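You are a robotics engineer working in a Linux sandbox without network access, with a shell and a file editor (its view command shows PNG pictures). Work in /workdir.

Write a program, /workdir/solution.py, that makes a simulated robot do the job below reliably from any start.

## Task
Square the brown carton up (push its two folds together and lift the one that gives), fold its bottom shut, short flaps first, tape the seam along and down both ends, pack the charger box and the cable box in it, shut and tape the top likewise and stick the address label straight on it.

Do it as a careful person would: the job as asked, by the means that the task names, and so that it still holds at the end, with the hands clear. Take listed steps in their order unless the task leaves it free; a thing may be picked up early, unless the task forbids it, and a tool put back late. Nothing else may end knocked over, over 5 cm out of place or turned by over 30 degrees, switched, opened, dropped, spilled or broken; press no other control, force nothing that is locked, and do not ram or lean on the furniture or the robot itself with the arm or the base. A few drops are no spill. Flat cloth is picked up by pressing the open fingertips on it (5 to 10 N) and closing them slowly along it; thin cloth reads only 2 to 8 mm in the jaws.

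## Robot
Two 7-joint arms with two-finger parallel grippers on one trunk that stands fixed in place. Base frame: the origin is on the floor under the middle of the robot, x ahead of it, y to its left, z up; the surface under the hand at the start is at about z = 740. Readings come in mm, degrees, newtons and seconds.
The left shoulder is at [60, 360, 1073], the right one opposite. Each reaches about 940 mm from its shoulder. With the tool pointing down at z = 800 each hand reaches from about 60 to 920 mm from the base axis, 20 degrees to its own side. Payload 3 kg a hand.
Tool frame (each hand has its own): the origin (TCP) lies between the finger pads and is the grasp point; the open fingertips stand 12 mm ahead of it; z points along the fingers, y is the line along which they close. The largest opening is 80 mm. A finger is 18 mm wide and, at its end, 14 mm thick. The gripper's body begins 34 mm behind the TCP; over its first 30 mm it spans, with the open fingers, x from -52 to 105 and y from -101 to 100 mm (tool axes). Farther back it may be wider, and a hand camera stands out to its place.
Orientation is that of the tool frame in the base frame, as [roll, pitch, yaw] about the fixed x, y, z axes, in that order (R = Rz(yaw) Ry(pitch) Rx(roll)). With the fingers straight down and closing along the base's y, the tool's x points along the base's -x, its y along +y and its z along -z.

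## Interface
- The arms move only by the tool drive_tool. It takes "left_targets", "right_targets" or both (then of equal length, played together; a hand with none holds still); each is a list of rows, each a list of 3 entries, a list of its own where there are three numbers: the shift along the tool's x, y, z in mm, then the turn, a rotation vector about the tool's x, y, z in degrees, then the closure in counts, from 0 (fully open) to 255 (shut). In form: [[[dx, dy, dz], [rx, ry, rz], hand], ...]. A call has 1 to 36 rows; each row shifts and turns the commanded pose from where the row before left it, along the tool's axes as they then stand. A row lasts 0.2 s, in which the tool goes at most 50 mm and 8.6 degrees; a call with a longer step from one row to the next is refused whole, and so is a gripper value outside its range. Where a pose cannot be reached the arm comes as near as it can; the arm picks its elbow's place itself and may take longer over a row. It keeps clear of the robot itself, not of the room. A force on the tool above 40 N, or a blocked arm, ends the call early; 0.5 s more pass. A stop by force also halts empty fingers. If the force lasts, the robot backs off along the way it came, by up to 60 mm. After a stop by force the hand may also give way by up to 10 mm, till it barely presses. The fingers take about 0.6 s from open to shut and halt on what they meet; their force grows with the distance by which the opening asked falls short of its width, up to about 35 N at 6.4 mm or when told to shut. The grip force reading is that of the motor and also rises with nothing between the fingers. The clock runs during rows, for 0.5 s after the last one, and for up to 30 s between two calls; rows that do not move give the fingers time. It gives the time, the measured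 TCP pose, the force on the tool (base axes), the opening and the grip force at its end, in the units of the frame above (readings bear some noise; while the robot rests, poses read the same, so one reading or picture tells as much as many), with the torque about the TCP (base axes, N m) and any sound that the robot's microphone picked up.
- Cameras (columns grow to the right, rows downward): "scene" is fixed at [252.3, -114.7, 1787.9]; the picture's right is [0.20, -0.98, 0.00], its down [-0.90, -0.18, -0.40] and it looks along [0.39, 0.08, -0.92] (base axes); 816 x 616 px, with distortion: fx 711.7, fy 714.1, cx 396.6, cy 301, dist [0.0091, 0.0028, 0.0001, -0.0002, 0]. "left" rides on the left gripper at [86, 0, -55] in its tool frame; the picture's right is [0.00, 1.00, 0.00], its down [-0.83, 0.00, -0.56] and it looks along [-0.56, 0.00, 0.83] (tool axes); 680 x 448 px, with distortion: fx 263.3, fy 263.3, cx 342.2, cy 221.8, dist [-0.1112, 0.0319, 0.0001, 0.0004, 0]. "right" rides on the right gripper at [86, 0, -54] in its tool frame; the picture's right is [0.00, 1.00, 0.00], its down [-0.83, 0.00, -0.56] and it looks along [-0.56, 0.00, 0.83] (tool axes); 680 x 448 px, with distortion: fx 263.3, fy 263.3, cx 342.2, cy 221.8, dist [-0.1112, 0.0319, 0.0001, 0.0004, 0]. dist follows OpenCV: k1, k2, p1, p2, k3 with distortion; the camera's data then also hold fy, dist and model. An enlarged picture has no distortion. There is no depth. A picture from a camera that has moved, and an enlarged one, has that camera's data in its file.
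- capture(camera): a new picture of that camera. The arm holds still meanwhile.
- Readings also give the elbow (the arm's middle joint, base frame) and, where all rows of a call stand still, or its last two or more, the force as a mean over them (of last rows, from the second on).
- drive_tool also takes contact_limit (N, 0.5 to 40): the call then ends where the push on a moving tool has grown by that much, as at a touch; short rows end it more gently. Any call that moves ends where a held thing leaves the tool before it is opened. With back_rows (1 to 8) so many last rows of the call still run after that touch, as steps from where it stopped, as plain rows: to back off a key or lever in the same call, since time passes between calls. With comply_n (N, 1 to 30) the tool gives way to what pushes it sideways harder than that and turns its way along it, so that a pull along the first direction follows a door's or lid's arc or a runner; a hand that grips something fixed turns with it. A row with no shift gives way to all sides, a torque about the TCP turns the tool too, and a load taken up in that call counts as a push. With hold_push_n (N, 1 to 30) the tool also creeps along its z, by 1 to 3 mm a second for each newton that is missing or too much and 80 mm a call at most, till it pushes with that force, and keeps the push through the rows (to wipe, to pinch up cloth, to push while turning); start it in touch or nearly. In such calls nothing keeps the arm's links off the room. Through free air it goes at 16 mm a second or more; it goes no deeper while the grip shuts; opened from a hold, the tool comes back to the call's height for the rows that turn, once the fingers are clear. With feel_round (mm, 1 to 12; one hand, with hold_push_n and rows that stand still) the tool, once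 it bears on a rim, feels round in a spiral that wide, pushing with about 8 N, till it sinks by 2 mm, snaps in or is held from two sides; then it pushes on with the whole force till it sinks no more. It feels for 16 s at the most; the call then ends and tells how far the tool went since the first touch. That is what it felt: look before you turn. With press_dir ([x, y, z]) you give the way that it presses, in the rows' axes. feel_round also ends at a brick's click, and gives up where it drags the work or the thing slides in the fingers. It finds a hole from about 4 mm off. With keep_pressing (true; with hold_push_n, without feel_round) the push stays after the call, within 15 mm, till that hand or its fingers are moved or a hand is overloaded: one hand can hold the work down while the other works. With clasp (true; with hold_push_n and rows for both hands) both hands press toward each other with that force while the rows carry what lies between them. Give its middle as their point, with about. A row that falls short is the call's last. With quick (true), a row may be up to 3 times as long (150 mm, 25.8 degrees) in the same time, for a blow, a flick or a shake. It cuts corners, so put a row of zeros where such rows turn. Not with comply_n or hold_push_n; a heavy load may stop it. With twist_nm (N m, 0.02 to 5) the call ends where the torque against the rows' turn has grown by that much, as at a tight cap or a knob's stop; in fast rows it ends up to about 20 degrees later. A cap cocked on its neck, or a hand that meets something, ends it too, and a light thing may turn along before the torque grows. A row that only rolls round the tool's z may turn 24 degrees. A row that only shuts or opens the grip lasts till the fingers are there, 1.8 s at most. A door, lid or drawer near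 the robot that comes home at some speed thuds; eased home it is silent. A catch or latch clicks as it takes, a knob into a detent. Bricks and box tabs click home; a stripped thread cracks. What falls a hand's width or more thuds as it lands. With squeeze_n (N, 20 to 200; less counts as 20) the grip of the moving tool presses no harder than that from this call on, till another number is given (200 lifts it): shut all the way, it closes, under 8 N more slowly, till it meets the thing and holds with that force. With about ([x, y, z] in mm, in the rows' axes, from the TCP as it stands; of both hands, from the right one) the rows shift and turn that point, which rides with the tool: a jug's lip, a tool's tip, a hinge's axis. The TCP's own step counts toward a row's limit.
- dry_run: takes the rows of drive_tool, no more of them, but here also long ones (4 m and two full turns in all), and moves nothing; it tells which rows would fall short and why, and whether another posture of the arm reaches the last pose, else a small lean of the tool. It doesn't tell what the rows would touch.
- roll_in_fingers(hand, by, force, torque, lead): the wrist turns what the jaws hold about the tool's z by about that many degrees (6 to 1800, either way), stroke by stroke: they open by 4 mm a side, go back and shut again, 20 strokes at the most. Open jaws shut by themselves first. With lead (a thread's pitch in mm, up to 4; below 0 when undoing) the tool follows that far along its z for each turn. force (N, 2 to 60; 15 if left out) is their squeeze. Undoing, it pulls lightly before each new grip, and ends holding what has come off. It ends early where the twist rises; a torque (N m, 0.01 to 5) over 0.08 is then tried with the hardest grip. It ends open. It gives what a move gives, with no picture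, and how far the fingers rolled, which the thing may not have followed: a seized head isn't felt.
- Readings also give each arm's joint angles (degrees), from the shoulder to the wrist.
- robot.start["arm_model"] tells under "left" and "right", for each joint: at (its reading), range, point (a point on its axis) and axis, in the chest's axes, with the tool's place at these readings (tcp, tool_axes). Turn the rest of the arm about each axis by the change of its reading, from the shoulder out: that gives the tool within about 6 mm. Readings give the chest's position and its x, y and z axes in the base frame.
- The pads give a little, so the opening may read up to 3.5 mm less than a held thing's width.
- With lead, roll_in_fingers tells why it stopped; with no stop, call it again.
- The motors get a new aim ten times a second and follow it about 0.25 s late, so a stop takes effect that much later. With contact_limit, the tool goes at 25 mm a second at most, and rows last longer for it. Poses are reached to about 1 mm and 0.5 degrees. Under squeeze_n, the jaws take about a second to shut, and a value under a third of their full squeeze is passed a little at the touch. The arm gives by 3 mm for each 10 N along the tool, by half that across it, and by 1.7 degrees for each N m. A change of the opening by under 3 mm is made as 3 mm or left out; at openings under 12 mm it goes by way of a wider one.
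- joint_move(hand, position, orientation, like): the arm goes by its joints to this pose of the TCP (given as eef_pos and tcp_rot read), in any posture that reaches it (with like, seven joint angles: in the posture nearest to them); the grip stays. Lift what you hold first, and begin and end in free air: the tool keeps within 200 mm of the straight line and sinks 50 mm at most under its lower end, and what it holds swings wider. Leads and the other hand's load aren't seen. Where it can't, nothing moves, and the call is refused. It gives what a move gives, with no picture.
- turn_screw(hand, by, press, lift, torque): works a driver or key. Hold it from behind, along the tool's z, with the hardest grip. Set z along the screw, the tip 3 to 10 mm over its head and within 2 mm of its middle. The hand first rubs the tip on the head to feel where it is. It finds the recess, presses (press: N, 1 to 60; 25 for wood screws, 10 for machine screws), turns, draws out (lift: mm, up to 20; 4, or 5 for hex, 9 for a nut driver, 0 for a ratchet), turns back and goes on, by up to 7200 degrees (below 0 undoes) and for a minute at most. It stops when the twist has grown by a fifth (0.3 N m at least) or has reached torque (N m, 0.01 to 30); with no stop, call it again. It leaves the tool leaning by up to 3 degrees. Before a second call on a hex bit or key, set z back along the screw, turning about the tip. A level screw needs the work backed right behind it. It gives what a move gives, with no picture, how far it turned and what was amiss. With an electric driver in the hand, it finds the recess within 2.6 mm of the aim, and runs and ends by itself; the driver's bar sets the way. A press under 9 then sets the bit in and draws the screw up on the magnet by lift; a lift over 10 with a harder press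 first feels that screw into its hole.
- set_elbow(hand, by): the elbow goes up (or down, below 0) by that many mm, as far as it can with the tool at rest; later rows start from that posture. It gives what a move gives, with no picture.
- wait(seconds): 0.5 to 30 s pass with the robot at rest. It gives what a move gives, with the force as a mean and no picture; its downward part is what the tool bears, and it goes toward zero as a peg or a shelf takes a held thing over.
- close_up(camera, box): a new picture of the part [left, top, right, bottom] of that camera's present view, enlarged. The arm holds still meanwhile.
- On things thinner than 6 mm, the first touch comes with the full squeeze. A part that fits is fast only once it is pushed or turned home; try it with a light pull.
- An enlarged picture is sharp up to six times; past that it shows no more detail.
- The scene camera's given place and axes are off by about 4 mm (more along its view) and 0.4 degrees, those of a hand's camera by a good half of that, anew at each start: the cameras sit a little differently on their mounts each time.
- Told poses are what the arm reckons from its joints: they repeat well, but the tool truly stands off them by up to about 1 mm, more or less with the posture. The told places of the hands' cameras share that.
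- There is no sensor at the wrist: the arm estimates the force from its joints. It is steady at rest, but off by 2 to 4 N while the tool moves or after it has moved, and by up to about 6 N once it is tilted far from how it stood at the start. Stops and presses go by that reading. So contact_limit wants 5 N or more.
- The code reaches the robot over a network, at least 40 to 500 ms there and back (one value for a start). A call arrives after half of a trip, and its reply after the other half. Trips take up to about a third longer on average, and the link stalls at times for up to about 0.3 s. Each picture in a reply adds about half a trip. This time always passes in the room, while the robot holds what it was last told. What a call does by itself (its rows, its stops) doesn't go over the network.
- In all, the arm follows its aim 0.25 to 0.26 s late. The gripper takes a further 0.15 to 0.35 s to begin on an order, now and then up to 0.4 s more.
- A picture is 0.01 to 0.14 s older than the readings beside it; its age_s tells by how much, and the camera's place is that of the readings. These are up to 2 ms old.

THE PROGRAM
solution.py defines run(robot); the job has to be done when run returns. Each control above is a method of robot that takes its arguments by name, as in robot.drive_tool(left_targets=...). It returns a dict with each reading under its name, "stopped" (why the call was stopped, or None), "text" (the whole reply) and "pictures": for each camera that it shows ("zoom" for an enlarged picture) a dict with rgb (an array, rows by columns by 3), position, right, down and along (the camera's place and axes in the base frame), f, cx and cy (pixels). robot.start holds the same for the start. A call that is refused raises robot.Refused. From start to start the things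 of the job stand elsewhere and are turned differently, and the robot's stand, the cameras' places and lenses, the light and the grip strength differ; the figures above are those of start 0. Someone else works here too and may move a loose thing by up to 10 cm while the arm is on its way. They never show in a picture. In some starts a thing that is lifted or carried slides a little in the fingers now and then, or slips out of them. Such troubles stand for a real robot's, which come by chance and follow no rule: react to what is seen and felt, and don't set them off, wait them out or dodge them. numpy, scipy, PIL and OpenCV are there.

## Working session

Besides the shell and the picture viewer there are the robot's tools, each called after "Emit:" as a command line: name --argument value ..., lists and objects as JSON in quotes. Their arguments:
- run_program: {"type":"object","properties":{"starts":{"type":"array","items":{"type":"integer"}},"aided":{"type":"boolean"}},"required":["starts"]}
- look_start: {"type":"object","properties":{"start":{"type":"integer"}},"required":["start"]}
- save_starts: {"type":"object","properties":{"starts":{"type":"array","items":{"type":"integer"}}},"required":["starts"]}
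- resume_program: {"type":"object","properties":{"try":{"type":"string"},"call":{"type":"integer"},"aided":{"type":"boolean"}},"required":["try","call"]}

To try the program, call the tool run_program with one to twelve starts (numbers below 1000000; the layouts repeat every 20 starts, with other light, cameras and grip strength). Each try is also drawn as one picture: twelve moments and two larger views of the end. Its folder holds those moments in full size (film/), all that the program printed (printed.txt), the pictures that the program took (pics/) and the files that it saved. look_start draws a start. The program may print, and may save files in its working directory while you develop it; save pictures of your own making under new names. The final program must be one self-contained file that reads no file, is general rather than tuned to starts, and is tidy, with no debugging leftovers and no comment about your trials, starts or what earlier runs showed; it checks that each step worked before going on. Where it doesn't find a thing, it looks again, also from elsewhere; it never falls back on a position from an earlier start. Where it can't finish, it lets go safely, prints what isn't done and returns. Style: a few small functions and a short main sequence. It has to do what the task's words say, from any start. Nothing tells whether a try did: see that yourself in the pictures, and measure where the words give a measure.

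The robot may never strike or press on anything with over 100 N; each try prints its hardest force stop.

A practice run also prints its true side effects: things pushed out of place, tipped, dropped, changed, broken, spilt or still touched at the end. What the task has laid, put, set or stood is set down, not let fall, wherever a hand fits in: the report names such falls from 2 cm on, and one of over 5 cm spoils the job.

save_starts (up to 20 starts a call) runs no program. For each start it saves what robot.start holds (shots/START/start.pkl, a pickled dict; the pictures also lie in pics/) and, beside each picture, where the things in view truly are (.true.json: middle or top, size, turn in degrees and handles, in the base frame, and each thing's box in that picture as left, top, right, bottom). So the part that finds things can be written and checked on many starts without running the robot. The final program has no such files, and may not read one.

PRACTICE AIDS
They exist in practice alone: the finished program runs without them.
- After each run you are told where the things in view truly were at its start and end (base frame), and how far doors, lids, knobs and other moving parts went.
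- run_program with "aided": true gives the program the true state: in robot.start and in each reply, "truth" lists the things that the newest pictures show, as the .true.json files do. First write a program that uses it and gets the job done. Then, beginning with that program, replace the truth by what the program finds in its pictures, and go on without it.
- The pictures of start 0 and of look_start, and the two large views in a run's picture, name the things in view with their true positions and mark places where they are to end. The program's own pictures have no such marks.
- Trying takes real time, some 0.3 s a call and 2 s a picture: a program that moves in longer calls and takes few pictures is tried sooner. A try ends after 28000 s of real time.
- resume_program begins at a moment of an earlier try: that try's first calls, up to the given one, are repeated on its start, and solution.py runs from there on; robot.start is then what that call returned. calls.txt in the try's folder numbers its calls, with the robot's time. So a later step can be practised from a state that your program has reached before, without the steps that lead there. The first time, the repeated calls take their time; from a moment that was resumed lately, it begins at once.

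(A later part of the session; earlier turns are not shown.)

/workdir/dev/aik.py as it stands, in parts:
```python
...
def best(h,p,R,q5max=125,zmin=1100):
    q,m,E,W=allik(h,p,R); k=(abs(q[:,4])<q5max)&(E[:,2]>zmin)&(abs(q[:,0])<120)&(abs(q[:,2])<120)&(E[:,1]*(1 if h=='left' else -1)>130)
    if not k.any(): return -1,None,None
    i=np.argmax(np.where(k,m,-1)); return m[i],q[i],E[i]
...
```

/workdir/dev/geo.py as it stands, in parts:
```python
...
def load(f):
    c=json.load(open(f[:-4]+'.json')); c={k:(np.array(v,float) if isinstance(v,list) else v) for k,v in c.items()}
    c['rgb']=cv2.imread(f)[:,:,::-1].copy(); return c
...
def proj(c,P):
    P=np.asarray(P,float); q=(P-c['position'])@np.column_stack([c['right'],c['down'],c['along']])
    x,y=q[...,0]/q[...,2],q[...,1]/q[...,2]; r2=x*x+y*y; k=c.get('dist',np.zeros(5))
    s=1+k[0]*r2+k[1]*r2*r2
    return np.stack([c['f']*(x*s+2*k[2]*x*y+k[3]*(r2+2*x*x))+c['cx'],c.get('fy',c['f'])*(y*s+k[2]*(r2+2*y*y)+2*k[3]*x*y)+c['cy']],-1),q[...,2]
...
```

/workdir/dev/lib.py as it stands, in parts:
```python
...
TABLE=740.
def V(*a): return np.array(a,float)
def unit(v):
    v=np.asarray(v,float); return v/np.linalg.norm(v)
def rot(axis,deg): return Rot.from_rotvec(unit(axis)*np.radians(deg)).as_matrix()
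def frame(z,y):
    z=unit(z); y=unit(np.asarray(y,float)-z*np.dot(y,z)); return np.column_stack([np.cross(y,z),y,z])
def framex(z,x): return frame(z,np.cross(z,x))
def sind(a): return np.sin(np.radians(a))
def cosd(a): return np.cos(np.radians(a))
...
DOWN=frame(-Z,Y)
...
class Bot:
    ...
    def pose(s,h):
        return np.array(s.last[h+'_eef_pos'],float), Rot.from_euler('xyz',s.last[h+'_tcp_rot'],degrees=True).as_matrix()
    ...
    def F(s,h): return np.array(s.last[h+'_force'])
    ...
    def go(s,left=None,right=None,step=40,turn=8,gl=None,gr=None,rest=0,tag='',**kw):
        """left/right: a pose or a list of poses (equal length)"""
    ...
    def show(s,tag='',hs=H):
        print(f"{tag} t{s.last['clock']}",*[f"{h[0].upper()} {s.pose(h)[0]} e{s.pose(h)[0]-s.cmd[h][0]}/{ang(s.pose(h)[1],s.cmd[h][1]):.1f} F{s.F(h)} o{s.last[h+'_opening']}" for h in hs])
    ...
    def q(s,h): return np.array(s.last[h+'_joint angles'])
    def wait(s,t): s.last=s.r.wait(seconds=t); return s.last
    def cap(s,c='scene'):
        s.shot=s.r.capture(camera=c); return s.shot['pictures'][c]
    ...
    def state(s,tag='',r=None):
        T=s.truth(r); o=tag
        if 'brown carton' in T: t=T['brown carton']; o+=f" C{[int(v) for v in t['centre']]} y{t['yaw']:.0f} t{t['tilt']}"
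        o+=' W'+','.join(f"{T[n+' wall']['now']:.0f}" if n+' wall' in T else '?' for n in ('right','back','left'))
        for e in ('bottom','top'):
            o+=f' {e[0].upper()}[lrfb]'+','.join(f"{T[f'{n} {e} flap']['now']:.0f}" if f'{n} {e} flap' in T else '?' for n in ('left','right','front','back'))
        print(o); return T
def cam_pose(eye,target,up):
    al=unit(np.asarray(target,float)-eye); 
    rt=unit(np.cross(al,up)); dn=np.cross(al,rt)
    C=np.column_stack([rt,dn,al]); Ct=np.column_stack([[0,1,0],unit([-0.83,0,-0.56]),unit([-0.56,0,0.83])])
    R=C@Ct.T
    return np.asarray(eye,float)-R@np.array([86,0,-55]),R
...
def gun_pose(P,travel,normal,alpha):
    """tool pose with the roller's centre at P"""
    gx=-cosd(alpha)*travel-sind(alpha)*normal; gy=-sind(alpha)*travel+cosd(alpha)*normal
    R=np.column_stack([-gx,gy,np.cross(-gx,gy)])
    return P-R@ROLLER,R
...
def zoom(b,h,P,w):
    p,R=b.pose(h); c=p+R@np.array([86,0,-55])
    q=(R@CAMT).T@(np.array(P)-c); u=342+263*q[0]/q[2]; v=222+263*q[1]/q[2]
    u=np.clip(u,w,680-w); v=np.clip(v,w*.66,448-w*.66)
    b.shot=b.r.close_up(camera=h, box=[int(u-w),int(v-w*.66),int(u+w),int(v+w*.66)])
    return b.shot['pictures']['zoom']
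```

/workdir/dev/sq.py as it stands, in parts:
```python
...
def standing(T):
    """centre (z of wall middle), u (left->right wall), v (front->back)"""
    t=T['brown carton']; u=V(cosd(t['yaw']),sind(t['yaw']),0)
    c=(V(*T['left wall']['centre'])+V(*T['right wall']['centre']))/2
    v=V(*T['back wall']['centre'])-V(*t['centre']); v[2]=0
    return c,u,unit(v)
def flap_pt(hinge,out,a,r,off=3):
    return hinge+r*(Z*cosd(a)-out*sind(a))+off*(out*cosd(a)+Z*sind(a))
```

Emit:
resume_program --try "020_start9" --call 57 --aided true

```text
start 9: the program ran to its end; ended at 169 s after 11 calls; force stops 1, the hardest at 47 N; side effects: pc carton back bottom is still touched; pc carton front bottom is still touched; picture: runs/023_start9/film.png
truly, at the start (base frame, mm): brown carton middle [564.0, -154.0, 742.0], turned -123.0 degrees; charger box middle [603.0, 125.0, 758.0], turned 133.0 degrees; brown carton inside top [527.0, -130.0, 813.0], turned -123.0 degrees; cable box middle [490.0, 240.0, 753.0], turned -102.0 degrees; address label middle [748.0, 83.0, 815.0], turned -93.0 degrees; brown carton back wall middle [489.0, -271.0, 751.0], turned to 178.0 degrees (shut 90.0, open 0.0); brown carton back bottom flap middle [416.0, -225.0, 751.0], turned to 0.0 degrees (shut 90.0, open 0.0); brown carton right wall middle [473.0, -297.0, 744.0], turned to 2.0 degrees (shut 90.0, open 0.0); brown carton left wall middle [581.0, -128.0, 748.0], turned to 2.0 degrees (shut 90.0, open 0.0); brown carton right bottom flap middle [403.0, -252.0, 744.0], turned to -0.0 degrees (shut 90.0, open 0.0); brown carton front bottom flap middle [492.0, -107.0, 742.0], turned to 0.0 degrees (shut 90.0, open 0.0); brown carton back top flap middle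 [562.0, -318.0, 751.0], turned to 0.0 degrees (shut 90.0, open 0.0); brown carton left bottom flap middle [511.0, -84.0, 748.0], turned to 0.0 degrees (shut 90.0, open 0.0); brown carton right top flap middle [542.0, -341.0, 744.0], turned to -0.0 degrees (shut 90.0, open 0.0); brown carton front top flap middle [637.0, -200.0, 742.0], turned to 0.0 degrees (shut 90.0, open 0.0); brown carton left top flap middle [650.0, -173.0, 748.0], turned to 0.0 degrees (shut 90.0, open 0.0)
truly, at the end (base frame, mm): brown carton middle [400.0, -47.0, 861.0], turned -99.0 degrees; charger box middle [609.0, 139.0, 758.0], turned 119.0 degrees; cable box middle [490.0, 240.0, 753.0], turned -102.0 degrees; address label middle [748.0, 83.0, 815.0], turned -93.0 degrees; brown carton front bottom flap middle [403.0, -47.0, 948.0], turned to 4.3 degrees (shut 90.0, open 0.0); brown carton back bottom flap middle [540.0, -69.0, 948.0], turned to 4.5 degrees (shut 90.0, open 0.0); brown carton back wall middle [542.0, -69.0, 862.0], turned to 90.2 degrees (shut 90.0, open 0.0); brown carton right bottom flap middle [460.0, -130.0, 930.0], turned to 53.1 degrees (shut 90.0, open 0.0); brown carton left bottom flap middle [483.0, 16.0, 931.0], turned to 50.6 degrees (shut 90.0, open 0.0); brown carton right wall middle [456.0, -158.0, 862.0], turned to 89.8 degrees (shut 90.0, open 0.0); brown carton left wall middle [487.0, 43.0, 862.0], turned to 89.8 degrees (shut 90.0, open 0.0); brown carton front top flap middle [400.0, -47.0, 775.0], turned to -0.1 degrees (shut 90.0, open 0.0); brown carton back top flap middle [542.0, -69.0, 775.0], turned to 1.5 degrees (shut 90.0, open 0.0); brown carton right top flap middle [456.0, -158.0, 779.0], turned to 0.0 degrees (shut 90.0, open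 0.0); brown carton left top flap middle [487.0, 43.0, 779.0], turned to -0.0 degrees (shut 90.0, open 0.0); label feeder middle [774.0, 82.0, 777.0], turned -93.0 degrees
truly, parts that move: brown carton back wall turns from 90 (shut) to 0 (open) degrees: 178 at the start, 87.8 to 178 on the way, 90.2 at the end; brown carton back bottom flap turns from 90 (shut) to 0 (open) degrees: 0 at the start, -1.5 to 4.6 on the way, 4.5 at the end; brown carton right wall turns from 90 (shut) to 0 (open) degrees: 2 at the start, 2 to 92.2 on the way, 89.8 at the end; brown carton left wall turns from 90 (shut) to 0 (open) degrees: 2 at the start, 2 to 92.2 on the way, 89.8 at the end; brown carton right bottom flap turns from 90 (shut) to 0 (open) degrees: -0 at the start, -0 to 53.1 on the way, 53.1 at the end; brown carton front bottom flap turns from 90 (shut) to 0 (open) degrees: 0 at the start, -1.5 to 4.6 on the way, 4.3 at the end; brown carton back top flap turns from 90 (shut) to 0 (open) degrees: 0 at the start, 0 to 1.5 on the way, 1.5 at the end; brown carton left bottom flap turns from 90 (shut) to 0 (open) degrees: 0 at the start, 0 to 50.8 on the way, 50.6 at the end
free C[397, -47, 861] y-101 t90 W92,88,92 B[lrfb]51,53,-2,-2 T[lrfb]-0,0,1,?
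[-29.6 -43.8  96.6 150.3  28.9   4.   40.7] [  29.7   37.7  -10.8   80.9   26.2  103.3 -156.2]
10 [-13.    2.4  -0.7] [11.9 -0.5 -0.4] C[399, -47, 861] y-99 t90 W90,90,90 B[lrfb]51,53,4,4 T[lrfb]-0,0,1,1
20 [-34.3   7.2   3.3] [34.5 -4.3  1.2] C[400, -47, 861] y-99 t90 W90,90,90 B[lrfb]51,53,5,5 T[lrfb]-0,0,0,1
   !! stopped in row 2 (left hand): the force on the tool passed its limit at 47 N (the readings are from after the stop); the commanded pose is now the measured one
35 [-1.8  2.4 -0.7] [ 2.9  1.1 -1.2] C[400, -47, 861] y-99 t90 W90,90,90 B[lrfb]51,53,4,4 T[lrfb]-0,0,-0,2
```

```bash
cd /workdir
cat > dev/e5.py <<'E'
def run(robot):
    b=Bot(robot); b.quiet=True
    P=V(520,-150,1000)
    b.go(right=(P,DOWN),left=cam_pose(V(520,200,1050),P+Z*50,Z),gr=80); print(b.pose('left'),b.q('left'))
    zoom(b,'left',P+Z*60,130)
    b.go(right=(P,framex(-Z,-Y))); zoom(b,'left',P+Z*60,130)
    b.go(right=(P,framex(-Z,-Y)),gr=0,rest=3); zoom(b,'left',P+Z*20,60)
E
cat dev/lib.py dev/e5.py > solution.py
```

```text
(no output)
```

Emit:
resume_program --try "020_start9" --call 1

```text
start 9: the program ran to its end; ended at 13 s after 6 calls; force stops 0; side effects: none; picture: runs/024_start9/film.png
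truly, at the start (base frame, mm): brown carton middle [564.0, -154.0, 742.0], turned -123.0 degrees; charger box middle [603.0, 125.0, 758.0], turned 133.0 degrees; brown carton inside top [527.0, -130.0, 813.0], turned -123.0 degrees; cable box middle [490.0, 240.0, 753.0], turned -102.0 degrees; address label middle [748.0, 83.0, 815.0], turned -93.0 degrees; brown carton back wall middle [489.0, -271.0, 751.0], turned to 178.0 degrees (shut 90.0, open 0.0); brown carton back bottom flap middle [416.0, -225.0, 751.0], turned to 0.0 degrees (shut 90.0, open 0.0); brown carton right wall middle [473.0, -297.0, 744.0], turned to 2.0 degrees (shut 90.0, open 0.0); brown carton left wall middle [581.0, -128.0, 748.0], turned to 2.0 degrees (shut 90.0, open 0.0); brown carton right bottom flap middle [403.0, -252.0, 744.0], turned to -0.0 degrees (shut 90.0, open 0.0); brown carton front bottom flap middle [492.0, -107.0, 742.0], turned to 0.0 degrees (shut 90.0, open 0.0); brown carton back top flap middle [562.0, -318.0, 751.0], turned to 0.0 degrees (shut 90.0, open 0.0); brown carton left bottom flap middle [511.0, -84.0, 748.0], turned to 0.0 degrees (shut 90.0, open 0.0); brown carton right top flap middle [542.0, -341.0, 744.0], turned to -0.0 degrees (shut 90.0, open 0.0); brown carton front top flap middle [637.0, -200.0, 742.0], turned to 0.0 degrees (shut 90.0, open 0.0); brown carton left top flap middle [650.0, -173.0, 748.0], turned to 0.0 degrees (shut 90.0, open 0.0)
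truly, at the end (base frame, mm): brown carton middle [564.0, -154.0, 742.0], turned -123.0 degrees; charger box middle [603.0, 125.0, 758.0], turned 133.0 degrees; brown carton inside top [527.0, -130.0, 813.0], turned -123.0 degrees; cable box middle [490.0, 240.0, 753.0], turned -102.0 degrees; address label middle [748.0, 83.0, 815.0], turned -93.0 degrees; brown carton left wall middle [581.0, -128.0, 748.0], turned to 2.0 degrees (shut 90.0, open 0.0); brown carton left bottom flap middle [511.0, -84.0, 748.0], turned to 0.0 degrees (shut 90.0, open 0.0); brown carton front bottom flap middle [492.0, -107.0, 742.0], turned to 0.0 degrees (shut 90.0, open 0.0); brown carton back wall middle [489.0, -271.0, 751.0], turned to 178.0 degrees (shut 90.0, open 0.0); brown carton back bottom flap middle [416.0, -225.0, 751.0], turned to 0.0 degrees (shut 90.0, open 0.0); brown carton left top flap middle [650.0, -173.0, 748.0], turned to 0.0 degrees (shut 90.0, open 0.0); brown carton front top flap middle [637.0, -200.0, 742.0], turned to 0.0 degrees (shut 90.0, open 0.0); brown carton right wall middle [473.0, -297.0, 744.0], turned to 2.0 degrees (shut 90.0, open 0.0); brown carton right bottom flap middle [403.0, -252.0, 744.0], turned to -0.0 degrees (shut 90.0, open 0.0); brown carton back top flap middle [562.0, -318.0, 751.0], turned to 0.0 degrees (shut 90.0, open 0.0); brown carton right top flap middle [542.0, -341.0, 744.0], turned to -0.0 degrees (shut 90.0, open 0.0)
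truly, parts that move: brown carton back wall turns from 90 (shut) to 0 (open) degrees: 178 at the start, 178 to 178 on the way, 178 at the end; brown carton back bottom flap turns from 90 (shut) to 0 (open) degrees: 0 at the start, 0 to 0 on the way, 0 at the end; brown carton right wall turns from 90 (shut) to 0 (open) degrees: 2 at the start, 2 to 2 on the way, 2 at the end; brown carton left wall turns from 90 (shut) to 0 (open) degrees: 2 at the start, 2 to 2 on the way, 2 at the end; brown carton right bottom flap turns from 90 (shut) to 0 (open) degrees: -0 at the start, -0 to -0 on the way, -0 at the end; brown carton front bottom flap turns from 90 (shut) to 0 (open) degrees: 0 at the start, 0 to 0 on the way, 0 at the end; brown carton back top flap turns from 90 (shut) to 0 (open) degrees: 0 at the start, 0 to 0 on the way, 0 at the end; brown carton left bottom flap turns from 90 (shut) to 0 (open) degrees: 0 at the start, 0 to 0 on the way, 0 at the end
(array([ 519.9,  105.1, 1008.1]), array([[-0. , -1. , -0. ],
       [ 0.6, -0. , -0.8],
       [ 0.8, -0. ,  0.6]])) [-36.9  41.5  42.3 130.2  90.1  98.   17.6]
```

```bash
cd /workdir; ls runs/024_start9/pics; python3 - <<'E'
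import sys; sys.path.insert(0,'dev')
from geo import *
import glob
fs=sorted(glob.glob('runs/024_start9/pics/*zoom.png')); ims=[]
for f in fs:
    c=load(f); s=4
    xs=np.arange(-130,130,1/ (s/2)); zs=np.arange(170,-25,-1/(s/2))
    G=np.stack([520+xs[None]+0*zs[:,None],-150+0*xs[None]+0*zs[:,None],1000+zs[:,None]+0*xs[None]],-1)
    uv,d=proj(c,G); im=cv2.remap(c['rgb'],uv[...,0].astype('f4'),uv[...,1].astype('f4'),1)[:,:,::-1].copy()
    for x in range(-120,121,20): cv2.line(im,((x+130)*2,0),((x+130)*2,1000),(0,255,255) if x else (0,0,255),1)
    for z in range(-20,161,20): cv2.line(im,(0,(170-z)*2),(1000,(170-z)*2),(0,255,255) if z else (0,0,255),1)
    ims.append(im); print(c['position'])
cv2.imwrite('pics/m.png',np.hstack(ims))
E
```

```text
004_zoom.json
004_zoom.png
006_zoom.json
006_zoom.png
009_zoom.json
009_zoom.png
[ 518.7  199.  1048.7]
[ 518.7  199.1 1048.7]
[ 518.7  199.1 1048.7]
```

View /workdir/pics/m.png

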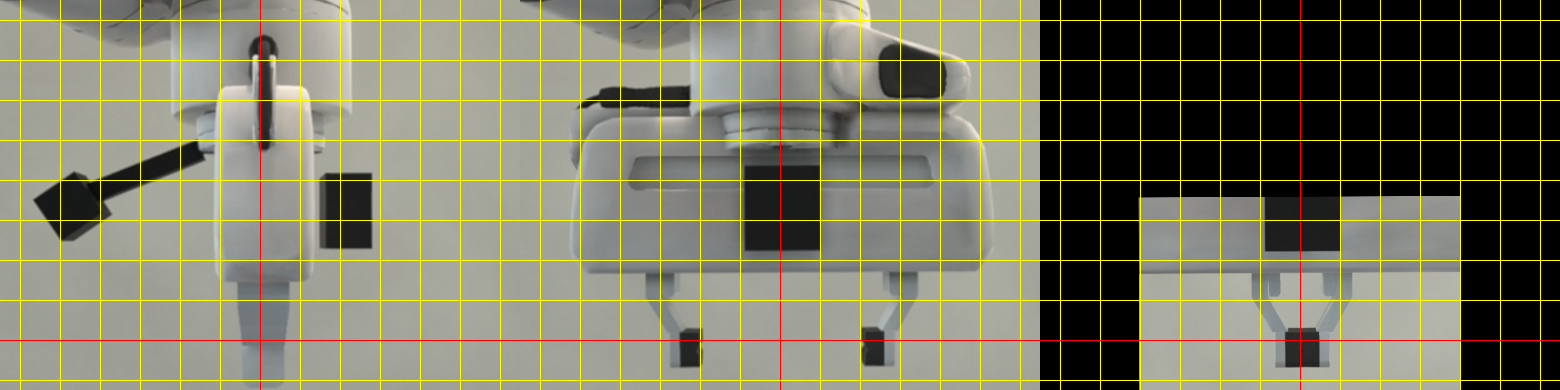

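```bash
cd /workdir
cat > dev/e4.py <<'E'
def run(robot):
    b=Bot(robot); b.quiet=True
    T=b.state('free'); c,u,v=standing(T); n=unit(np.cross(Z,v))
    def go(S,**k): return b.go(left=[s[0] for s in S],right=[s[1] for s in S],**k)
    def hand(P,out,tilt,edge):
        R=framex(-out*sind(tilt)-Z*cosd(tilt),out); return P-R@V(edge,0,12),R
    def Lg(a,r=50,tilt=35,off=0): return [hand(flap_pt(c+s*v*70+Z*50.5,s*v,a,r,off),s*v,tilt,9) for s in (-1,1)]
    def Sh(a,r=40,tilt=10,off=3,edge=-9): return [hand(flap_pt(c-s*u*100+Z*47,s*n,a,r,off),s*n,tilt,edge) for s in (1,-1)]
    b.go(left=(V(350,50,1100),DOWN),right=(V(560,-250,1100),framex(-Z,-Y)),gl=0,gr=0)
    b.go(right=(V(600,-200,1080),framex(-Z,X)))
    go([Lg(0,100,35,-15),Lg(0,50,35,-22)],rest=1); f0=b.F('left'),b.F('right')
    a0=0
    for a in (-30,-60,-90,-105):
        r=go([Lg(x,50,np.interp(x,[-90,-20],[5,35]),np.interp(x,[-30,0],[0,-15])) for x in np.linspace(a0,a,5)[1:]],rest=1); a0=a
        b.cap(); b.state(f"{a} {b.F('left')-f0[0]} {b.F('right')-f0[1]}",b.shot)
        if r['stopped']: return
    go([Lg(x,50,5,-5) for x in (-80,-60,-40)]+[Lg(-20,130,5,0)],rest=1); b.cap(); b.state('rel',b.shot)
    b.go(left=(V(450,120,1100),framex(-Z,Y)),right=(V(520,-230,1100),framex(-Z,-Y)))
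    go([Sh(0,100,10,15),Sh(0,50,10,12)],rest=1); f0=b.F('left'),b.F('right')
    a0=0
    for a in (60,90,110,125,140):
        r=go([Sh(x,np.interp(x,[0,80,100],[50,50,32]),10,3,np.interp(x,[75,85],[-9,9])) for x in np.linspace(a0,a,7)[1:]],rest=1); a0=a
        b.cap(); b.state(f"{a} {b.F('left')-f0[0]} {b.F('right')-f0[1]}",b.shot)
        if r['stopped']: return
    b.wait(6)
    go([Sh(x,32,10,3,9) for x in (120,90)]+[Sh(30,100)],rest=1); b.cap(); b.state('rel',b.shot)
E
cat dev/lib.py dev/sq.py dev/e4.py > solution.py
```

```text
(no output)
```

Emit:
resume_program --try "019_start9" --call 33 --aided true

```text
start 9: the program ran to its end; ended at 123 s after 28 calls; force stops 0; side effects: none; picture: runs/025_start9/film.png
truly, at the start (base frame, mm): brown carton middle [564.0, -154.0, 742.0], turned -123.0 degrees; charger box middle [603.0, 125.0, 758.0], turned 133.0 degrees; brown carton inside top [527.0, -130.0, 813.0], turned -123.0 degrees; cable box middle [490.0, 240.0, 753.0], turned -102.0 degrees; address label middle [748.0, 83.0, 815.0], turned -93.0 degrees; brown carton back wall middle [489.0, -271.0, 751.0], turned to 178.0 degrees (shut 90.0, open 0.0); brown carton back bottom flap middle [416.0, -225.0, 751.0], turned to 0.0 degrees (shut 90.0, open 0.0); brown carton right wall middle [473.0, -297.0, 744.0], turned to 2.0 degrees (shut 90.0, open 0.0); brown carton left wall middle [581.0, -128.0, 748.0], turned to 2.0 degrees (shut 90.0, open 0.0); brown carton right bottom flap middle [403.0, -252.0, 744.0], turned to -0.0 degrees (shut 90.0, open 0.0); brown carton front bottom flap middle [492.0, -107.0, 742.0], turned to 0.0 degrees (shut 90.0, open 0.0); brown carton back top flap middle [562.0, -318.0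, 751.0], turned to 0.0 degrees (shut 90.0, open 0.0); brown carton left bottom flap middle [511.0, -84.0, 748.0], turned to 0.0 degrees (shut 90.0, open 0.0); brown carton right top flap middle [542.0, -341.0, 744.0], turned to -0.0 degrees (shut 90.0, open 0.0); brown carton front top flap middle [637.0, -200.0, 742.0], turned to 0.0 degrees (shut 90.0, open 0.0); brown carton left top flap middle [650.0, -173.0, 748.0], turned to 0.0 degrees (shut 90.0, open 0.0)
truly, at the end (base frame, mm): brown carton middle [396.0, -51.0, 861.0], turned -95.0 degrees; charger box middle [609.0, 139.0, 758.0], turned 119.0 degrees; brown carton inside top [467.0, -56.0, 906.0], turned -95.0 degrees; cable box middle [490.0, 240.0, 753.0], turned -102.0 degrees; address label middle [748.0, 83.0, 815.0], turned -93.0 degrees; brown carton left bottom flap middle [472.0, 10.0, 917.0], turned to 76.0 degrees (shut 90.0, open 0.0); brown carton right bottom flap middle [463.0, -124.0, 915.0], turned to 78.8 degrees (shut 90.0, open 0.0); brown carton back bottom flap middle [569.0, -66.0, 932.0], turned to -56.1 degrees (shut 90.0, open 0.0); brown carton front bottom flap middle [366.0, -48.0, 931.0], turned to -57.2 degrees (shut 90.0, open 0.0); brown carton right wall middle [460.0, -159.0, 861.0], turned to 89.2 degrees (shut 90.0, open 0.0); brown carton left wall middle [476.0, 44.0, 861.0], turned to 89.2 degrees (shut 90.0, open 0.0); brown carton back wall middle [539.0, -64.0, 861.0], turned to 90.8 degrees (shut 90.0, open 0.0); brown carton right top flap middle [459.0, -159.0, 779.0], turned to 0.0 degrees (shut 90.0, open 0.0); brown carton left top flap middle [476.0, 44.0, 779.0], turned to -0.0 degrees (shut 90.0, open 0.0); brown carton front top flap middle [396.0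, -51.0, 775.0], turned to 0.3 degrees (shut 90.0, open 0.0); brown carton back top flap middle [539.0, -64.0, 775.0], turned to 0.6 degrees (shut 90.0, open 0.0)
truly, parts that move: brown carton back wall turns from 90 (shut) to 0 (open) degrees: 178 at the start, 82.4 to 178 on the way, 90.8 at the end; brown carton back bottom flap turns from 90 (shut) to 0 (open) degrees: 0 at the start, -108.6 to 0 on the way, -56.1 at the end; brown carton right wall turns from 90 (shut) to 0 (open) degrees: 2 at the start, 2 to 97.6 on the way, 89.2 at the end; brown carton left wall turns from 90 (shut) to 0 (open) degrees: 2 at the start, 2 to 97.6 on the way, 89.2 at the end; brown carton right bottom flap turns from 90 (shut) to 0 (open) degrees: -0 at the start, -0 to 132.5 on the way, 78.8 at the end; brown carton front bottom flap turns from 90 (shut) to 0 (open) degrees: 0 at the start, -110.3 to 0.1 on the way, -57.2 at the end; brown carton back top flap turns from 90 (shut) to 0 (open) degrees: 0 at the start, -0.5 to 0.6 on the way, 0.6 at the end; brown carton left bottom flap turns from 90 (shut) to 0 (open) degrees: 0 at the start, 0 to 128.1 on the way, 76 at the end
free C[396, -53, 861] y-101 t90 W98,82,98 B[lrfb]0,0,0,0 T[lrfb]-0,0,?,-0
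-30 [3.3 0.9 0.2] [-5.7  0.1  1.6] C[398, -53, 861] y-94 t90 W90,90,90 B[lrfb]0,0,-31,-30 T[lrfb]-0,0,1,0
-60 [ 0.6 -0.6  4.3] [-3.3 -1.2  5.3] C[398, -53, 861] y-94 t90 W90,90,90 B[lrfb]0,0,-60,-59 T[lrfb]-0,0,1,0
-90 [-2.1  0.2  5.6] [-0.7 -3.4  6.5] C[398, -53, 861] y-94 t90 W90,90,90 B[lrfb]0,0,-91,-91 T[lrfb]-0,0,1,0
-105 [-2.8  3.2  7.3] [ 1.5 -2.9  9.3] C[398, -53, 861] y-94 t90 W90,90,90 B[lrfb]0,0,-110,-109 T[lrfb]-0,0,1,0
   !! left hand out of reach, approached as far as the arm can: row 2 (row 2: the arm would meet the other arm; short by 13.0 mm and 0.0 degrees)
rel C[396, -53, 861] y-94 t90 W90,90,90 B[lrfb]0,0,-70,-57 T[lrfb]-0,0,1,0
60 [0.1 2.3 3. ] [-0.8 -4.5  1.8] C[396, -51, 861] y-94 t90 W89,91,89 B[lrfb]58,59,-57,-56 T[lrfb]-0,0,0,0
90 [-0.2 -3.6  3.8] [-0.5  2.6  4.3] C[396, -49, 861] y-95 t90 W88,92,88 B[lrfb]85,86,-57,-56 T[lrfb]-0,0,0,0
110 [ 1.7 -4.6  5.5] [-0.9  4.8  4.9] C[397, -49, 861] y-95 t90 W88,92,88 B[lrfb]100,103,-57,-56 T[lrfb]-0,0,0,1
125 [-0.9 -5.7  3.5] [-2.6  3.2  4.4] C[397, -50, 861] y-95 t90 W88,92,88 B[lrfb]115,119,-57,-56 T[lrfb]-0,0,0,1
140 [-1.9 -5.9  4.4] [1.8 2.7 5.6] C[396, -50, 861] y-95 t90 W89,91,89 B[lrfb]128,132,-59,-58 T[lrfb]-0,0,0,1
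rel C[396, -51, 861] y-95 t90 W89,91,89 B[lrfb]76,79,-57,-56 T[lrfb]-0,0,0,1
```

```bash
cd /workdir; cat > dev/e4.py <<'E'
def run(robot):
    b=Bot(robot); b.quiet=True
    T=b.state('free'); c,u,v=standing(T); n=unit(np.cross(Z,v))
    def go(S,**k): return b.go(left=[s[0] for s in S],right=[s[1] for s in S],**k)
    def hand(P,out,tilt,edge):
        R=framex(-out*sind(tilt)-Z*cosd(tilt),out); return P-R@V(edge,0,12),R
    def Lg(a,r=50,tilt=35,off=0,edge=9): return [hand(flap_pt(c+s*v*70+Z*50.5,s*v,a,r,off),s*v,tilt,edge) for s in (-1,1)]
    def Sh(a,r=40,tilt=10,off=3,edge=-9): return [hand(flap_pt(c-s*u*100+Z*47,s*n,a,r,off),s*n,tilt,edge) for s in (1,-1)]
    b.go(left=(V(350,50,1100),DOWN),right=(V(560,-250,1100),framex(-Z,-Y)),gl=0,gr=0)
    b.go(right=(V(600,-200,1080),framex(-Z,X)))
    go([Lg(0,100,35,-15),Lg(0,50,35,-22)])
    go([Lg(x,50,np.interp(x,[-90,-20],[5,35]),np.interp(x,[-30,0],[0,-15])) for x in np.linspace(0,-95,9)[1:]]+[Lg(-60,60,5,-5),Lg(-35,130,5,0)])
    b.cap(); T=b.state('rel',b.shot); c,u,v=standing(T); n=-u
    b.go(left=(V(450,120,1100),framex(-Z,Y)),right=(V(520,-230,1100),framex(-Z,-Y)))
    go([Sh(0,100,10,15),Sh(0,50,10,12)],rest=1); f0=b.F('left'),b.F('right')
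    a0=0
    for a in (90,140,155,170):
        r=go([Sh(x,np.interp(x,[0,80,100],[50,50,32]),np.interp(x,[90,140],[10,0]),3,np.interp(x,[75,85],[-9,9])) for x in np.linspace(a0,a,7)[1:]],rest=1); a0=a
        b.cap(); b.state(f"{a} {b.F('left')-f0[0]} {b.F('right')-f0[1]}",b.shot)
        if r['stopped']: return
    b.wait(3)
    go([Sh(x,32,0,3,9) for x in (150,120,90)]+[Sh(30,100)],rest=1); b.cap(); T=b.state('rel',b.shot); c,u,v=standing(T)
    b.go(left=(V(350,50,1100),DOWN),right=(V(600,-200,1100),framex(-Z,X)))
    go([Lg(-20,150,45,20,-9),Lg(-80,130,60,10,-9),Lg(-70,60,80,10,-9)])
    b.cap()
E
sed -i '/go(\[Lg(-20,150/d' dev/e4.py; cat dev/lib.py dev/sq.py dev/e4.py > solution.py
```

```text
(no output)
```

Emit:
resume_program --try "019_start9" --call 33 --aided true

```text
start 9: the program ran to its end; ended at 117 s after 20 calls; force stops 0; side effects: none; picture: runs/026_start9/film.png
truly, at the start (base frame, mm): brown carton middle [564.0, -154.0, 742.0], turned -123.0 degrees; charger box middle [603.0, 125.0, 758.0], turned 133.0 degrees; brown carton inside top [527.0, -130.0, 813.0], turned -123.0 degrees; cable box middle [490.0, 240.0, 753.0], turned -102.0 degrees; address label middle [748.0, 83.0, 815.0], turned -93.0 degrees; brown carton back wall middle [489.0, -271.0, 751.0], turned to 178.0 degrees (shut 90.0, open 0.0); brown carton back bottom flap middle [416.0, -225.0, 751.0], turned to 0.0 degrees (shut 90.0, open 0.0); brown carton right wall middle [473.0, -297.0, 744.0], turned to 2.0 degrees (shut 90.0, open 0.0); brown carton left wall middle [581.0, -128.0, 748.0], turned to 2.0 degrees (shut 90.0, open 0.0); brown carton right bottom flap middle [403.0, -252.0, 744.0], turned to -0.0 degrees (shut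 90.0, open 0.0); brown carton front bottom flap middle [492.0, -107.0, 742.0], turned to 0.0 degrees (shut 90.0, open 0.0); brown carton back top flap middle [562.0, -318.0, 751.0], turned to 0.0 degrees (shut 90.0, open 0.0); brown carton left bottom flap middle [511.0, -84.0, 748.0], turned to 0.0 degrees (shut 90.0, open 0.0); brown carton right top flap middle [542.0, -341.0, 744.0], turned to -0.0 degrees (shut 90.0, open 0.0); brown carton front top flap middle [637.0, -200.0, 742.0], turned to 0.0 degrees (shut 90.0, open 0.0); brown carton left top flap middle [650.0, -173.0, 748.0], turned to 0.0 degrees (shut 90.0, open 0.0)
truly, at the end (base frame, mm): brown carton middle [396.0, -52.0, 861.0], turned -94.0 degrees; charger box middle [609.0, 139.0, 758.0], turned 119.0 degrees; brown carton inside top [468.0, -57.0, 906.0], turned -94.0 degrees; cable box middle [490.0, 240.0, 753.0], turned -102.0 degrees; address label middle [748.0, 83.0, 815.0], turned -93.0 degrees; brown carton front bottom flap middle [372.0, -51.0, 938.0], turned to -43.3 degrees (shut 90.0, open 0.0); brown carton back bottom flap middle [564.0, -65.0, 938.0], turned to -43.3 degrees (shut 90.0, open 0.0); brown carton left bottom flap middle [472.0, 8.0, 906.0], turned to 93.1 degrees (shut 90.0, open 0.0); brown carton right bottom flap middle [464.0, -124.0, 906.0], turned to 93.1 degrees (shut 90.0, open 0.0); brown carton left wall middle [475.0, 44.0, 861.0], turned to 89.1 degrees (shut 90.0, open 0.0); brown carton right wall middle [462.0, -159.0, 861.0], turned to 89.1 degrees (shut 90.0, open 0.0); brown carton back wall middle [540.0, -63.0, 861.0], turned to 90.9 degrees (shut 90.0, open 0.0); brown carton front top flap middle [397.0, -52.0, 775.0], turned to 1.3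 degrees (shut 90.0, open 0.0); brown carton left top flap middle [475.0, 44.0, 779.0], turned to -0.0 degrees (shut 90.0, open 0.0); brown carton right top flap middle [461.0, -159.0, 779.0], turned to 0.0 degrees (shut 90.0, open 0.0); brown carton back top flap middle [539.0, -63.0, 775.0], turned to 0.2 degrees (shut 90.0, open 0.0)
truly, parts that move: brown carton back wall turns from 90 (shut) to 0 (open) degrees: 178 at the start, 82.4 to 178 on the way, 90.9 at the end; brown carton back bottom flap turns from 90 (shut) to 0 (open) degrees: 0 at the start, -60.3 to 0 on the way, -43.3 at the end; brown carton right wall turns from 90 (shut) to 0 (open) degrees: 2 at the start, 2 to 97.6 on the way, 89.1 at the end; brown carton left wall turns from 90 (shut) to 0 (open) degrees: 2 at the start, 2 to 97.6 on the way, 89.1 at the end; brown carton right bottom flap turns from 90 (shut) to 0 (open) degrees: -0 at the start, -0 to 157.4 on the way, 93.1 at the end; brown carton front bottom flap turns from 90 (shut) to 0 (open) degrees: 0 at the start, -58.5 to 0.1 on the way, -43.3 at the end; brown carton back top flap turns from 90 (shut) to 0 (open) degrees: 0 at the start, -0.5 to 0.6 on the way, 0.2 at the end; brown carton left bottom flap turns from 90 (shut) to 0 (open) degrees: 0 at the start, 0 to 157.8 on the way, 93.1 at the end
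free C[396, -53, 861] y-101 t90 W98,82,98 B[lrfb]0,0,0,0 T[lrfb]-0,0,?,-0
rel C[397, -52, 861] y-94 t90 W89,91,89 B[lrfb]0,0,-43,-43 T[lrfb]-0,0,1,-0
90 [0.7 1.1 3.5] [ 1.4 -3.   3.7] C[397, -52, 861] y-94 t90 W89,91,89 B[lrfb]85,89,-43,-43 T[lrfb]-0,0,1,0
140 [-0.1 -7.1  4.3] [3.2 7.9 5.2] C[397, -52, 861] y-94 t90 W89,91,89 B[lrfb]128,132,-46,-49 T[lrfb]-0,0,1,1
155 [-1.  -6.2  5.7] [2.7 7.5 6.8] C[396, -52, 861] y-94 t90 W89,91,89 B[lrfb]143,144,-52,-55 T[lrfb]-0,0,1,0
170 [-1.6 -6.9  5.7] [3.8 7.8 8.2] C[396, -52, 861] y-94 t90 W89,91,89 B[lrfb]158,157,-58,-60 T[lrfb]-0,0,2,0
rel C[396, -52, 861] y-94 t90 W89,91,89 B[lrfb]93,93,-43,-43 T[lrfb]-0,0,1,0
```

```bash
cd /workdir
cp dev/e4.py dev/e4_flaps.py; cd dev; cat > t1.py <<'E'
from lib import *; from aik import *
for phi in (-20,0,20):
 for xc,yc in ((480,-100),(480,0),(480,100),(540,-100),(540,0),(540,100)):
  t=V(-cosd(phi),sind(phi),0); o=[]
  for zt in (844,915):
    c=V(xc,yc,zt)
    for P,al in ((c-114*t-50*Z,135),(c-114*t-50*Z,110),(c-100*t+11*Z,90),(c+11*Z,45),(c+114*t,45),(c+114*t-60*Z,45),(c+114*t-60*Z,25),(c+114*t-60*Z,70)):
        m,q,E=best('right',*gun_pose(P,t,Z,al),q5max=164,zmin=1050); o.append(f'{m:.0f}/{q[4]:.0f},{q[6]:.0f}' if q is not None else '--')
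    o.append('|')
  print(phi,xc,yc,*o)
E
python3 t1.py
```

```text
-20 480 -100 16/68,103 49/84,68 69/77,48 25/83,-20 9/79,-34 12/79,-42 10/78,-77 21/82,-4 | 14/79,104 44/74,74 66/81,54 25/83,-10 8/79,-20 9/78,-30 4/73,-65 19/83,7 |
-20 480 0 -- 43/78,73 62/76,50 27/81,-14 8/85,-20 11/83,-30 8/83,-62 22/81,4 | 7/81,112 42/78,78 62/78,56 26/86,-5 6/81,-5 7/82,-17 3/-160,-202 20/81,15 |
-20 480 100 -- 32/110,80 59/100,54 35/82,-14 17/84,-23 19/84,-32 16/83,-64 30/81,4 | -- 36/79,84 60/80,60 34/82,-5 15/84,-11 16/85,-22 11/84,-53 28/83,13 |
-20 540 -100 -- 34/72,79 59/89,52 36/83,-17 19/82,-30 21/81,-38 18/80,-71 31/86,-0 | -- 37/84,82 60/75,60 35/84,-8 18/81,-18 19/82,-29 14/77,-62 30/88,8 |
-20 540 0 -- 26/77,85 53/74,56 37/79,-11 18/82,-18 20/83,-28 16/81,-58 32/80,7 | -- 31/77,88 56/73,63 37/85,-4 16/81,-6 17/83,-17 11/84,-47 30/80,16 |
-20 540 100 -- -- 47/105,61 44/80,-10 25/85,-18 27/82,-26 23/83,-56 39/81,8 | -- -- 51/108,67 44/82,-2 24/84,-8 24/85,-17 18/87,-47 37/86,16 |
0 480 -100 30/85,90 58/97,61 55/88,42 12/87,-20 9/-145,-200 7/-112,112 -- 11/-149,-166 | 25/80,94 52/80,67 55/86,49 11/84,-6 11/-152,-172 12/-150,-191 0/-115,84 13/-150,-150 |
0 480 0 28/83,91 56/105,63 60/100,42 23/98,-41 15/138,-90 16/122,-84 13/120,-114 21/106,-32 | 24/77,96 52/82,67 60/80,49 23/99,-32 16/147,-84 16/141,-92 12/141,-126 21/114,-29 |
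0 480 100 24/75,96 52/105,64 61/103,42 36/118,-54 24/140,-76 27/134,-84 24/133,-112 33/123,-40 | 20/78,98 50/99,68 69/93,48 38/122,-50 23/141,-54 24/140,-72 21/143,-108 34/130,-40 |
0 540 -100 19/78,100 49/104,68 68/88,46 21/83,-17 14/-147,-190 6/82,-35 4/87,-70 17/89,-0 | 16/77,103 46/79,73 66/80,54 21/85,-6 15/-149,-172 14/-148,-186 12/-122,108 15/85,12 |
0 540 0 16/83,103 47/107,70 60/104,48 29/85,-26 19/116,-64 20/107,-64 18/110,-96 26/95,-12 | 13/72,106 44/75,74 64/80,54 29/85,-16 21/126,-62 20/118,-64 16/125,-102 25/95,-4 |
0 540 100 -- 41/107,73 62/99,48 42/105,-38 32/131,-71 32/123,-70 29/126,-100 39/111,-23 | -- 42/106,78 60/104,55 42/105,-30 31/133,-58 32/132,-71 28/136,-104 39/113,-20 |
20 480 -100 42/78,78 57/95,49 42/85,30 19/143,-94 6/158,-119 9/143,-118 8/133,-136 15/142,-77 | 37/82,82 55/100,56 42/88,38 18/146,-76 3/161,-71 6/158,-113 4/150,-144 13/150,-65 |
20 480 0 46/98,73 59/103,44 49/102,18 19/145,-58 2/162,-96 12/152,-108 18/-146,1 16/148,-52 | 42/88,78 59/100,50 49/99,26 17/147,-34 -- -- 6/-158,16 11/153,-26 |
20 480 100 47/107,72 53/110,40 49/115,8 7/157,-66 -- 6/158,-121 13/-151,1 6/158,-64 | 44/100,74 55/106,44 51/113,15 5/159,-36 -- -- 3/-161,4 0/164,-34 |
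20 540 -100 34/75,85 60/104,56 53/100,36 25/128,-71 14/150,-100 16/140,-104 15/133,-128 22/131,-58 | 30/75,90 58/86,61 53/84,43 27/137,-70 12/152,-71 13/151,-96 11/151,-138 22/142,-56 |
20 540 0 37/102,82 57/107,54 59/100,28 26/138,-53 8/156,-74 16/148,-90 19/145,-126 23/141,-42 | 32/78,86 61/101,58 59/100,37 25/139,-35 5/159,-40 7/157,-70 7/157,-122 19/145,-22 |
20 540 100 38/98,80 52/109,50 54/108,22 15/149,-59 -- 8/156,-104 12/152,-132 12/152,-50 | 34/80,85 56/103,55 58/105,30 14/150,-38 -- -- 1/163,-142 8/156,-28 |
```

```bash
cd /workdir; cat > dev/st.py <<'E'
def two(b,S,**k): return b.go(left=[s[0] for s in S],right=[s[1] for s in S],**k)
def tip_pose(P,out,tilt,edge):
    R=framex(-out*sind(tilt)-Z*cosd(tilt),out*cosd(tilt)-Z*sind(tilt)); return P-R@V(edge,0,12),R
def look(b,tag):
    b.cap(); T=b.state(tag,b.shot)
    if 'brown carton' in T and T['brown carton']['tilt']>80:
        t=T['brown carton']; u=V(cosd(t['yaw']),sind(t['yaw']),0); c=V(*t['centre'])
        c=c+np.cross(Z,u)*71.5*np.sign(np.cross(Z,u)@(V(*T['back wall']['centre'])-c))
        if u[0]<0: u=-u
        return c,u
def swing(b,c,v,c1,v1):
    R=frame(-Z,v); P=c+v*71.5+Z*104
    if R[1,0]>0: R=frame(-Z,-v)
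    b.go(right=(P+Z*80,R),gr=40); b.go(right=(P,R),step=20); b.go(gr=0,rest=4)
    a=np.degrees(np.arctan2(np.cross(v,v1)[2],v@v1))
    b.go(right=[(c+(c1-c)*f+rot(Z,a*f)@(P-c)+Z,rot(Z,a*f)@R) for f in np.linspace(0,1,16)[1:]],rest=1)
    b.go(gr=40,rest=3); b.go(right=(b.cmd['right'][0]+Z*100,b.cmd['right'][1]))
def spread_long(b,c,u):
    v=np.cross(Z,u)
    Lg=lambda a,r,tilt,off:[tip_pose(flap_pt(c+s*v*70+Z*50.5,s*v,a,r,off),s*v,tilt,9) for s in (1,-1)]
    two(b,[Lg(0,140,35,30),Lg(0,100,35,-15),Lg(0,50,35,-22)],gl=0,gr=0)
    two(b,[Lg(x,50,np.interp(x,[-90,-20],[5,35]),np.interp(x,[-30,0],[0,-15])) for x in np.linspace(0,-95,9)[1:]]+[Lg(-60,60,5,-5),Lg(-35,140,5,0)])
def fold_short(b,c,u):
    Sh=lambda a,r,tilt,off=3,edge=-9:[tip_pose(flap_pt(c+s*u*100+Z*47,s*u,a,r,off),s*u,tilt,edge) for s in (-1,1)]
    two(b,[Sh(0,110,10,25),Sh(0,50,10,15)],gl=0,gr=0)
    two(b,[Sh(x,np.interp(x,[0,80,100],[50,50,32]),np.interp(x,[90,140],[10,0]),3,np.interp(x,[75,85],[-9,9])) for x in np.linspace(0,168,19)[1:]],rest=12)
    look(b,'over')
    two(b,[Sh(x,32,0,3,9) for x in (150,120,90)]+[Sh(10,130,10)])
def fold_long(b,c,u):
    v=np.cross(Z,u)
    def Lg(a,gap=0,up=0):
        t=np.interp(a,[0,60],[0,40]); o=[]
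        for s in (1,-1):
            h=c+s*v*70+Z*50.5
            P=flap_pt(h,s*v,a,71)-Z*20 if a<0 else flap_pt(h,s*v,a,np.interp(a,[0,90],[51,42]))
            o.append(tip_pose(P+s*v*gap+Z*up,s*v,t,np.interp(a,[40,65],[-9,9])))
        return o
    two(b,[Lg(-55,15,100),Lg(-55,15)],gl=0,gr=0)
    two(b,[Lg(x) for x in np.linspace(-55,92,16)],rest=10); b.show('long'); look(b,'long')
    two(b,[Lg(70),Lg(50),Lg(40,30,60)])
def hold(b,c,u,along,lat,press=4,tilt=55,hover=True):
    v=np.cross(Z,u); top=c+u*along+Z*53.5
    if hover: b.go(left=[tip_pose(top+v*(lat-22)+Z*80,v,tilt,9),tip_pose(top+v*(lat-22)+Z*45,v,tilt,9)],gl=0)
    b.go(left=[tip_pose(top+v*lat+Z*12,v,tilt,9),tip_pose(top+v*lat-Z*press,v,tilt,9)],step=8,rest=1); b.show('hold')
def pick_gun(b,g,yaw):
    gx=V(cosd(yaw),sind(yaw),0); gy=np.cross(Z,gx); R=framex(-Z,-gx); P=V(g[0],g[1],TABLE+27)-50*gx-16*gy
    b.go(right=[(P+Z*250,R),(P+Z*60,R)],gr=70); b.go(right=(P,R),step=15); b.go(gr=0,rest=5); b.go(right=(P+Z*300,R),step=30)
E
cat > dev/e4.py <<'E'
def run(robot):
    b=Bot(robot); b.quiet=True
    T=b.state('free'); c,u,v=standing(T); v=np.cross(Z,u)
    swing(b,c,v,V(520,-30,c[2]),rot(Z,8)@-Y)
    b.go(left=(V(500,200,1100),framex(-Z,Y)),right=(V(520,-260,1100),framex(-Z,-Y)))
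    c,u=look(b,'swung'); spread_long(b,c,u)
    c,u=look(b,'spread')
    b.go(left=(V(400,60,1080),DOWN),right=(V(630,-120,1080),framex(-Z,X)))
    fold_short(b,c,u)
    b.go(left=(V(480,150,1080),framex(-Z,Y)),right=(V(560,-200,1080),framex(-Z,-Y)))
    c,u=look(b,'short'); fold_long(b,c,u)
    b.go(right=(V(560,-300,1080),framex(-Z,-Y)))
    c,u=look(b,'rel'); hold(b,c,u,-70,-10); look(b,'held')
    pick_gun(b,(651,-476),14); b.show('gun'); print(look(b,'held'))
E
cat dev/lib.py dev/sq.py dev/st.py dev/e4.py > solution.py; grep -n "gun" runs/013_start9/solution.py | tail -5; sed -n '/^def run/,$p' runs/014_start9/solution.py | head -20
```

```text
102:    b.go(right=gun_pose(V(620,-230,900),-X,Z,45),step=25,turn=6,rest=3); print(b.last['right_torque'],b.q('right'))
103:    b.cap('right'); print(b.truth(b.shot).get('red tape gun'))
107:    b.go(right=gun_pose(V(620,-230,790),-X,Z,45),step=25,rest=2)
108:    b.go(right=gun_pose(V(620,-230,745),-X,Z,45),step=4,contact_limit=5); print(b.last['right_torque'])
109:    b.cap(); print(b.truth(b.shot).get('red tape gun'))
def run(robot):
    b=Bot(robot)
    g=V(651,-476,740); gx=V(cosd(14),sind(14),0); gy=np.cross(Z,gx)
    P=g-50*gx-16*gy+27*Z; R=framex(-Z,-gx)
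    b.quiet=True
    b.go(right=(P+Z*100,R),gr=50,left=(V(550,-10,860),framex(V(0,-.5,-.86),Y)@rot(Y,0)))
    b.go(left=(V(550,-30,850),framex(V(0,-.35,-.86),Y)@rot(Y,0)))
    b.go(right=(P,R),step=20,rest=1)
    b.go(gr=0,rest=3,tag='grip')
    b.go(right=(P+Z*150,R),step=15,rest=3,tag='lift')
    y=-230
    b.go(right=gun_pose(V(610,y,900),-X,Z,45),step=25,turn=6,rest=3)
    b.go(right=gun_pose(V(610,y,780),-X,Z,45),step=25,rest=2)
    b.quiet=False
    b.go(right=gun_pose(V(610,y,745),-X,Z,45),step=4,contact_limit=5)
    z=(b.cmd['right'][0]+b.cmd['right'][1]@ROLLER)[2]; print(z)
    def at(x,dz,al,**k):
        b.go(right=gun_pose(V(x,y,z+dz),-X,Z,al),step=5,turn=3,rest=2,tag=f'{x} {dz} {al}',**k); print('    T',b.last['right_torque'])
        zoom(b,'left',V(560,y,770),110)
    at(610,-8,45); at(580,-8,45); at(540,-8,45); at(540,15,45); at(510,30,45); at(510,30,100); at(510,30,140);at(490,40,140)
```

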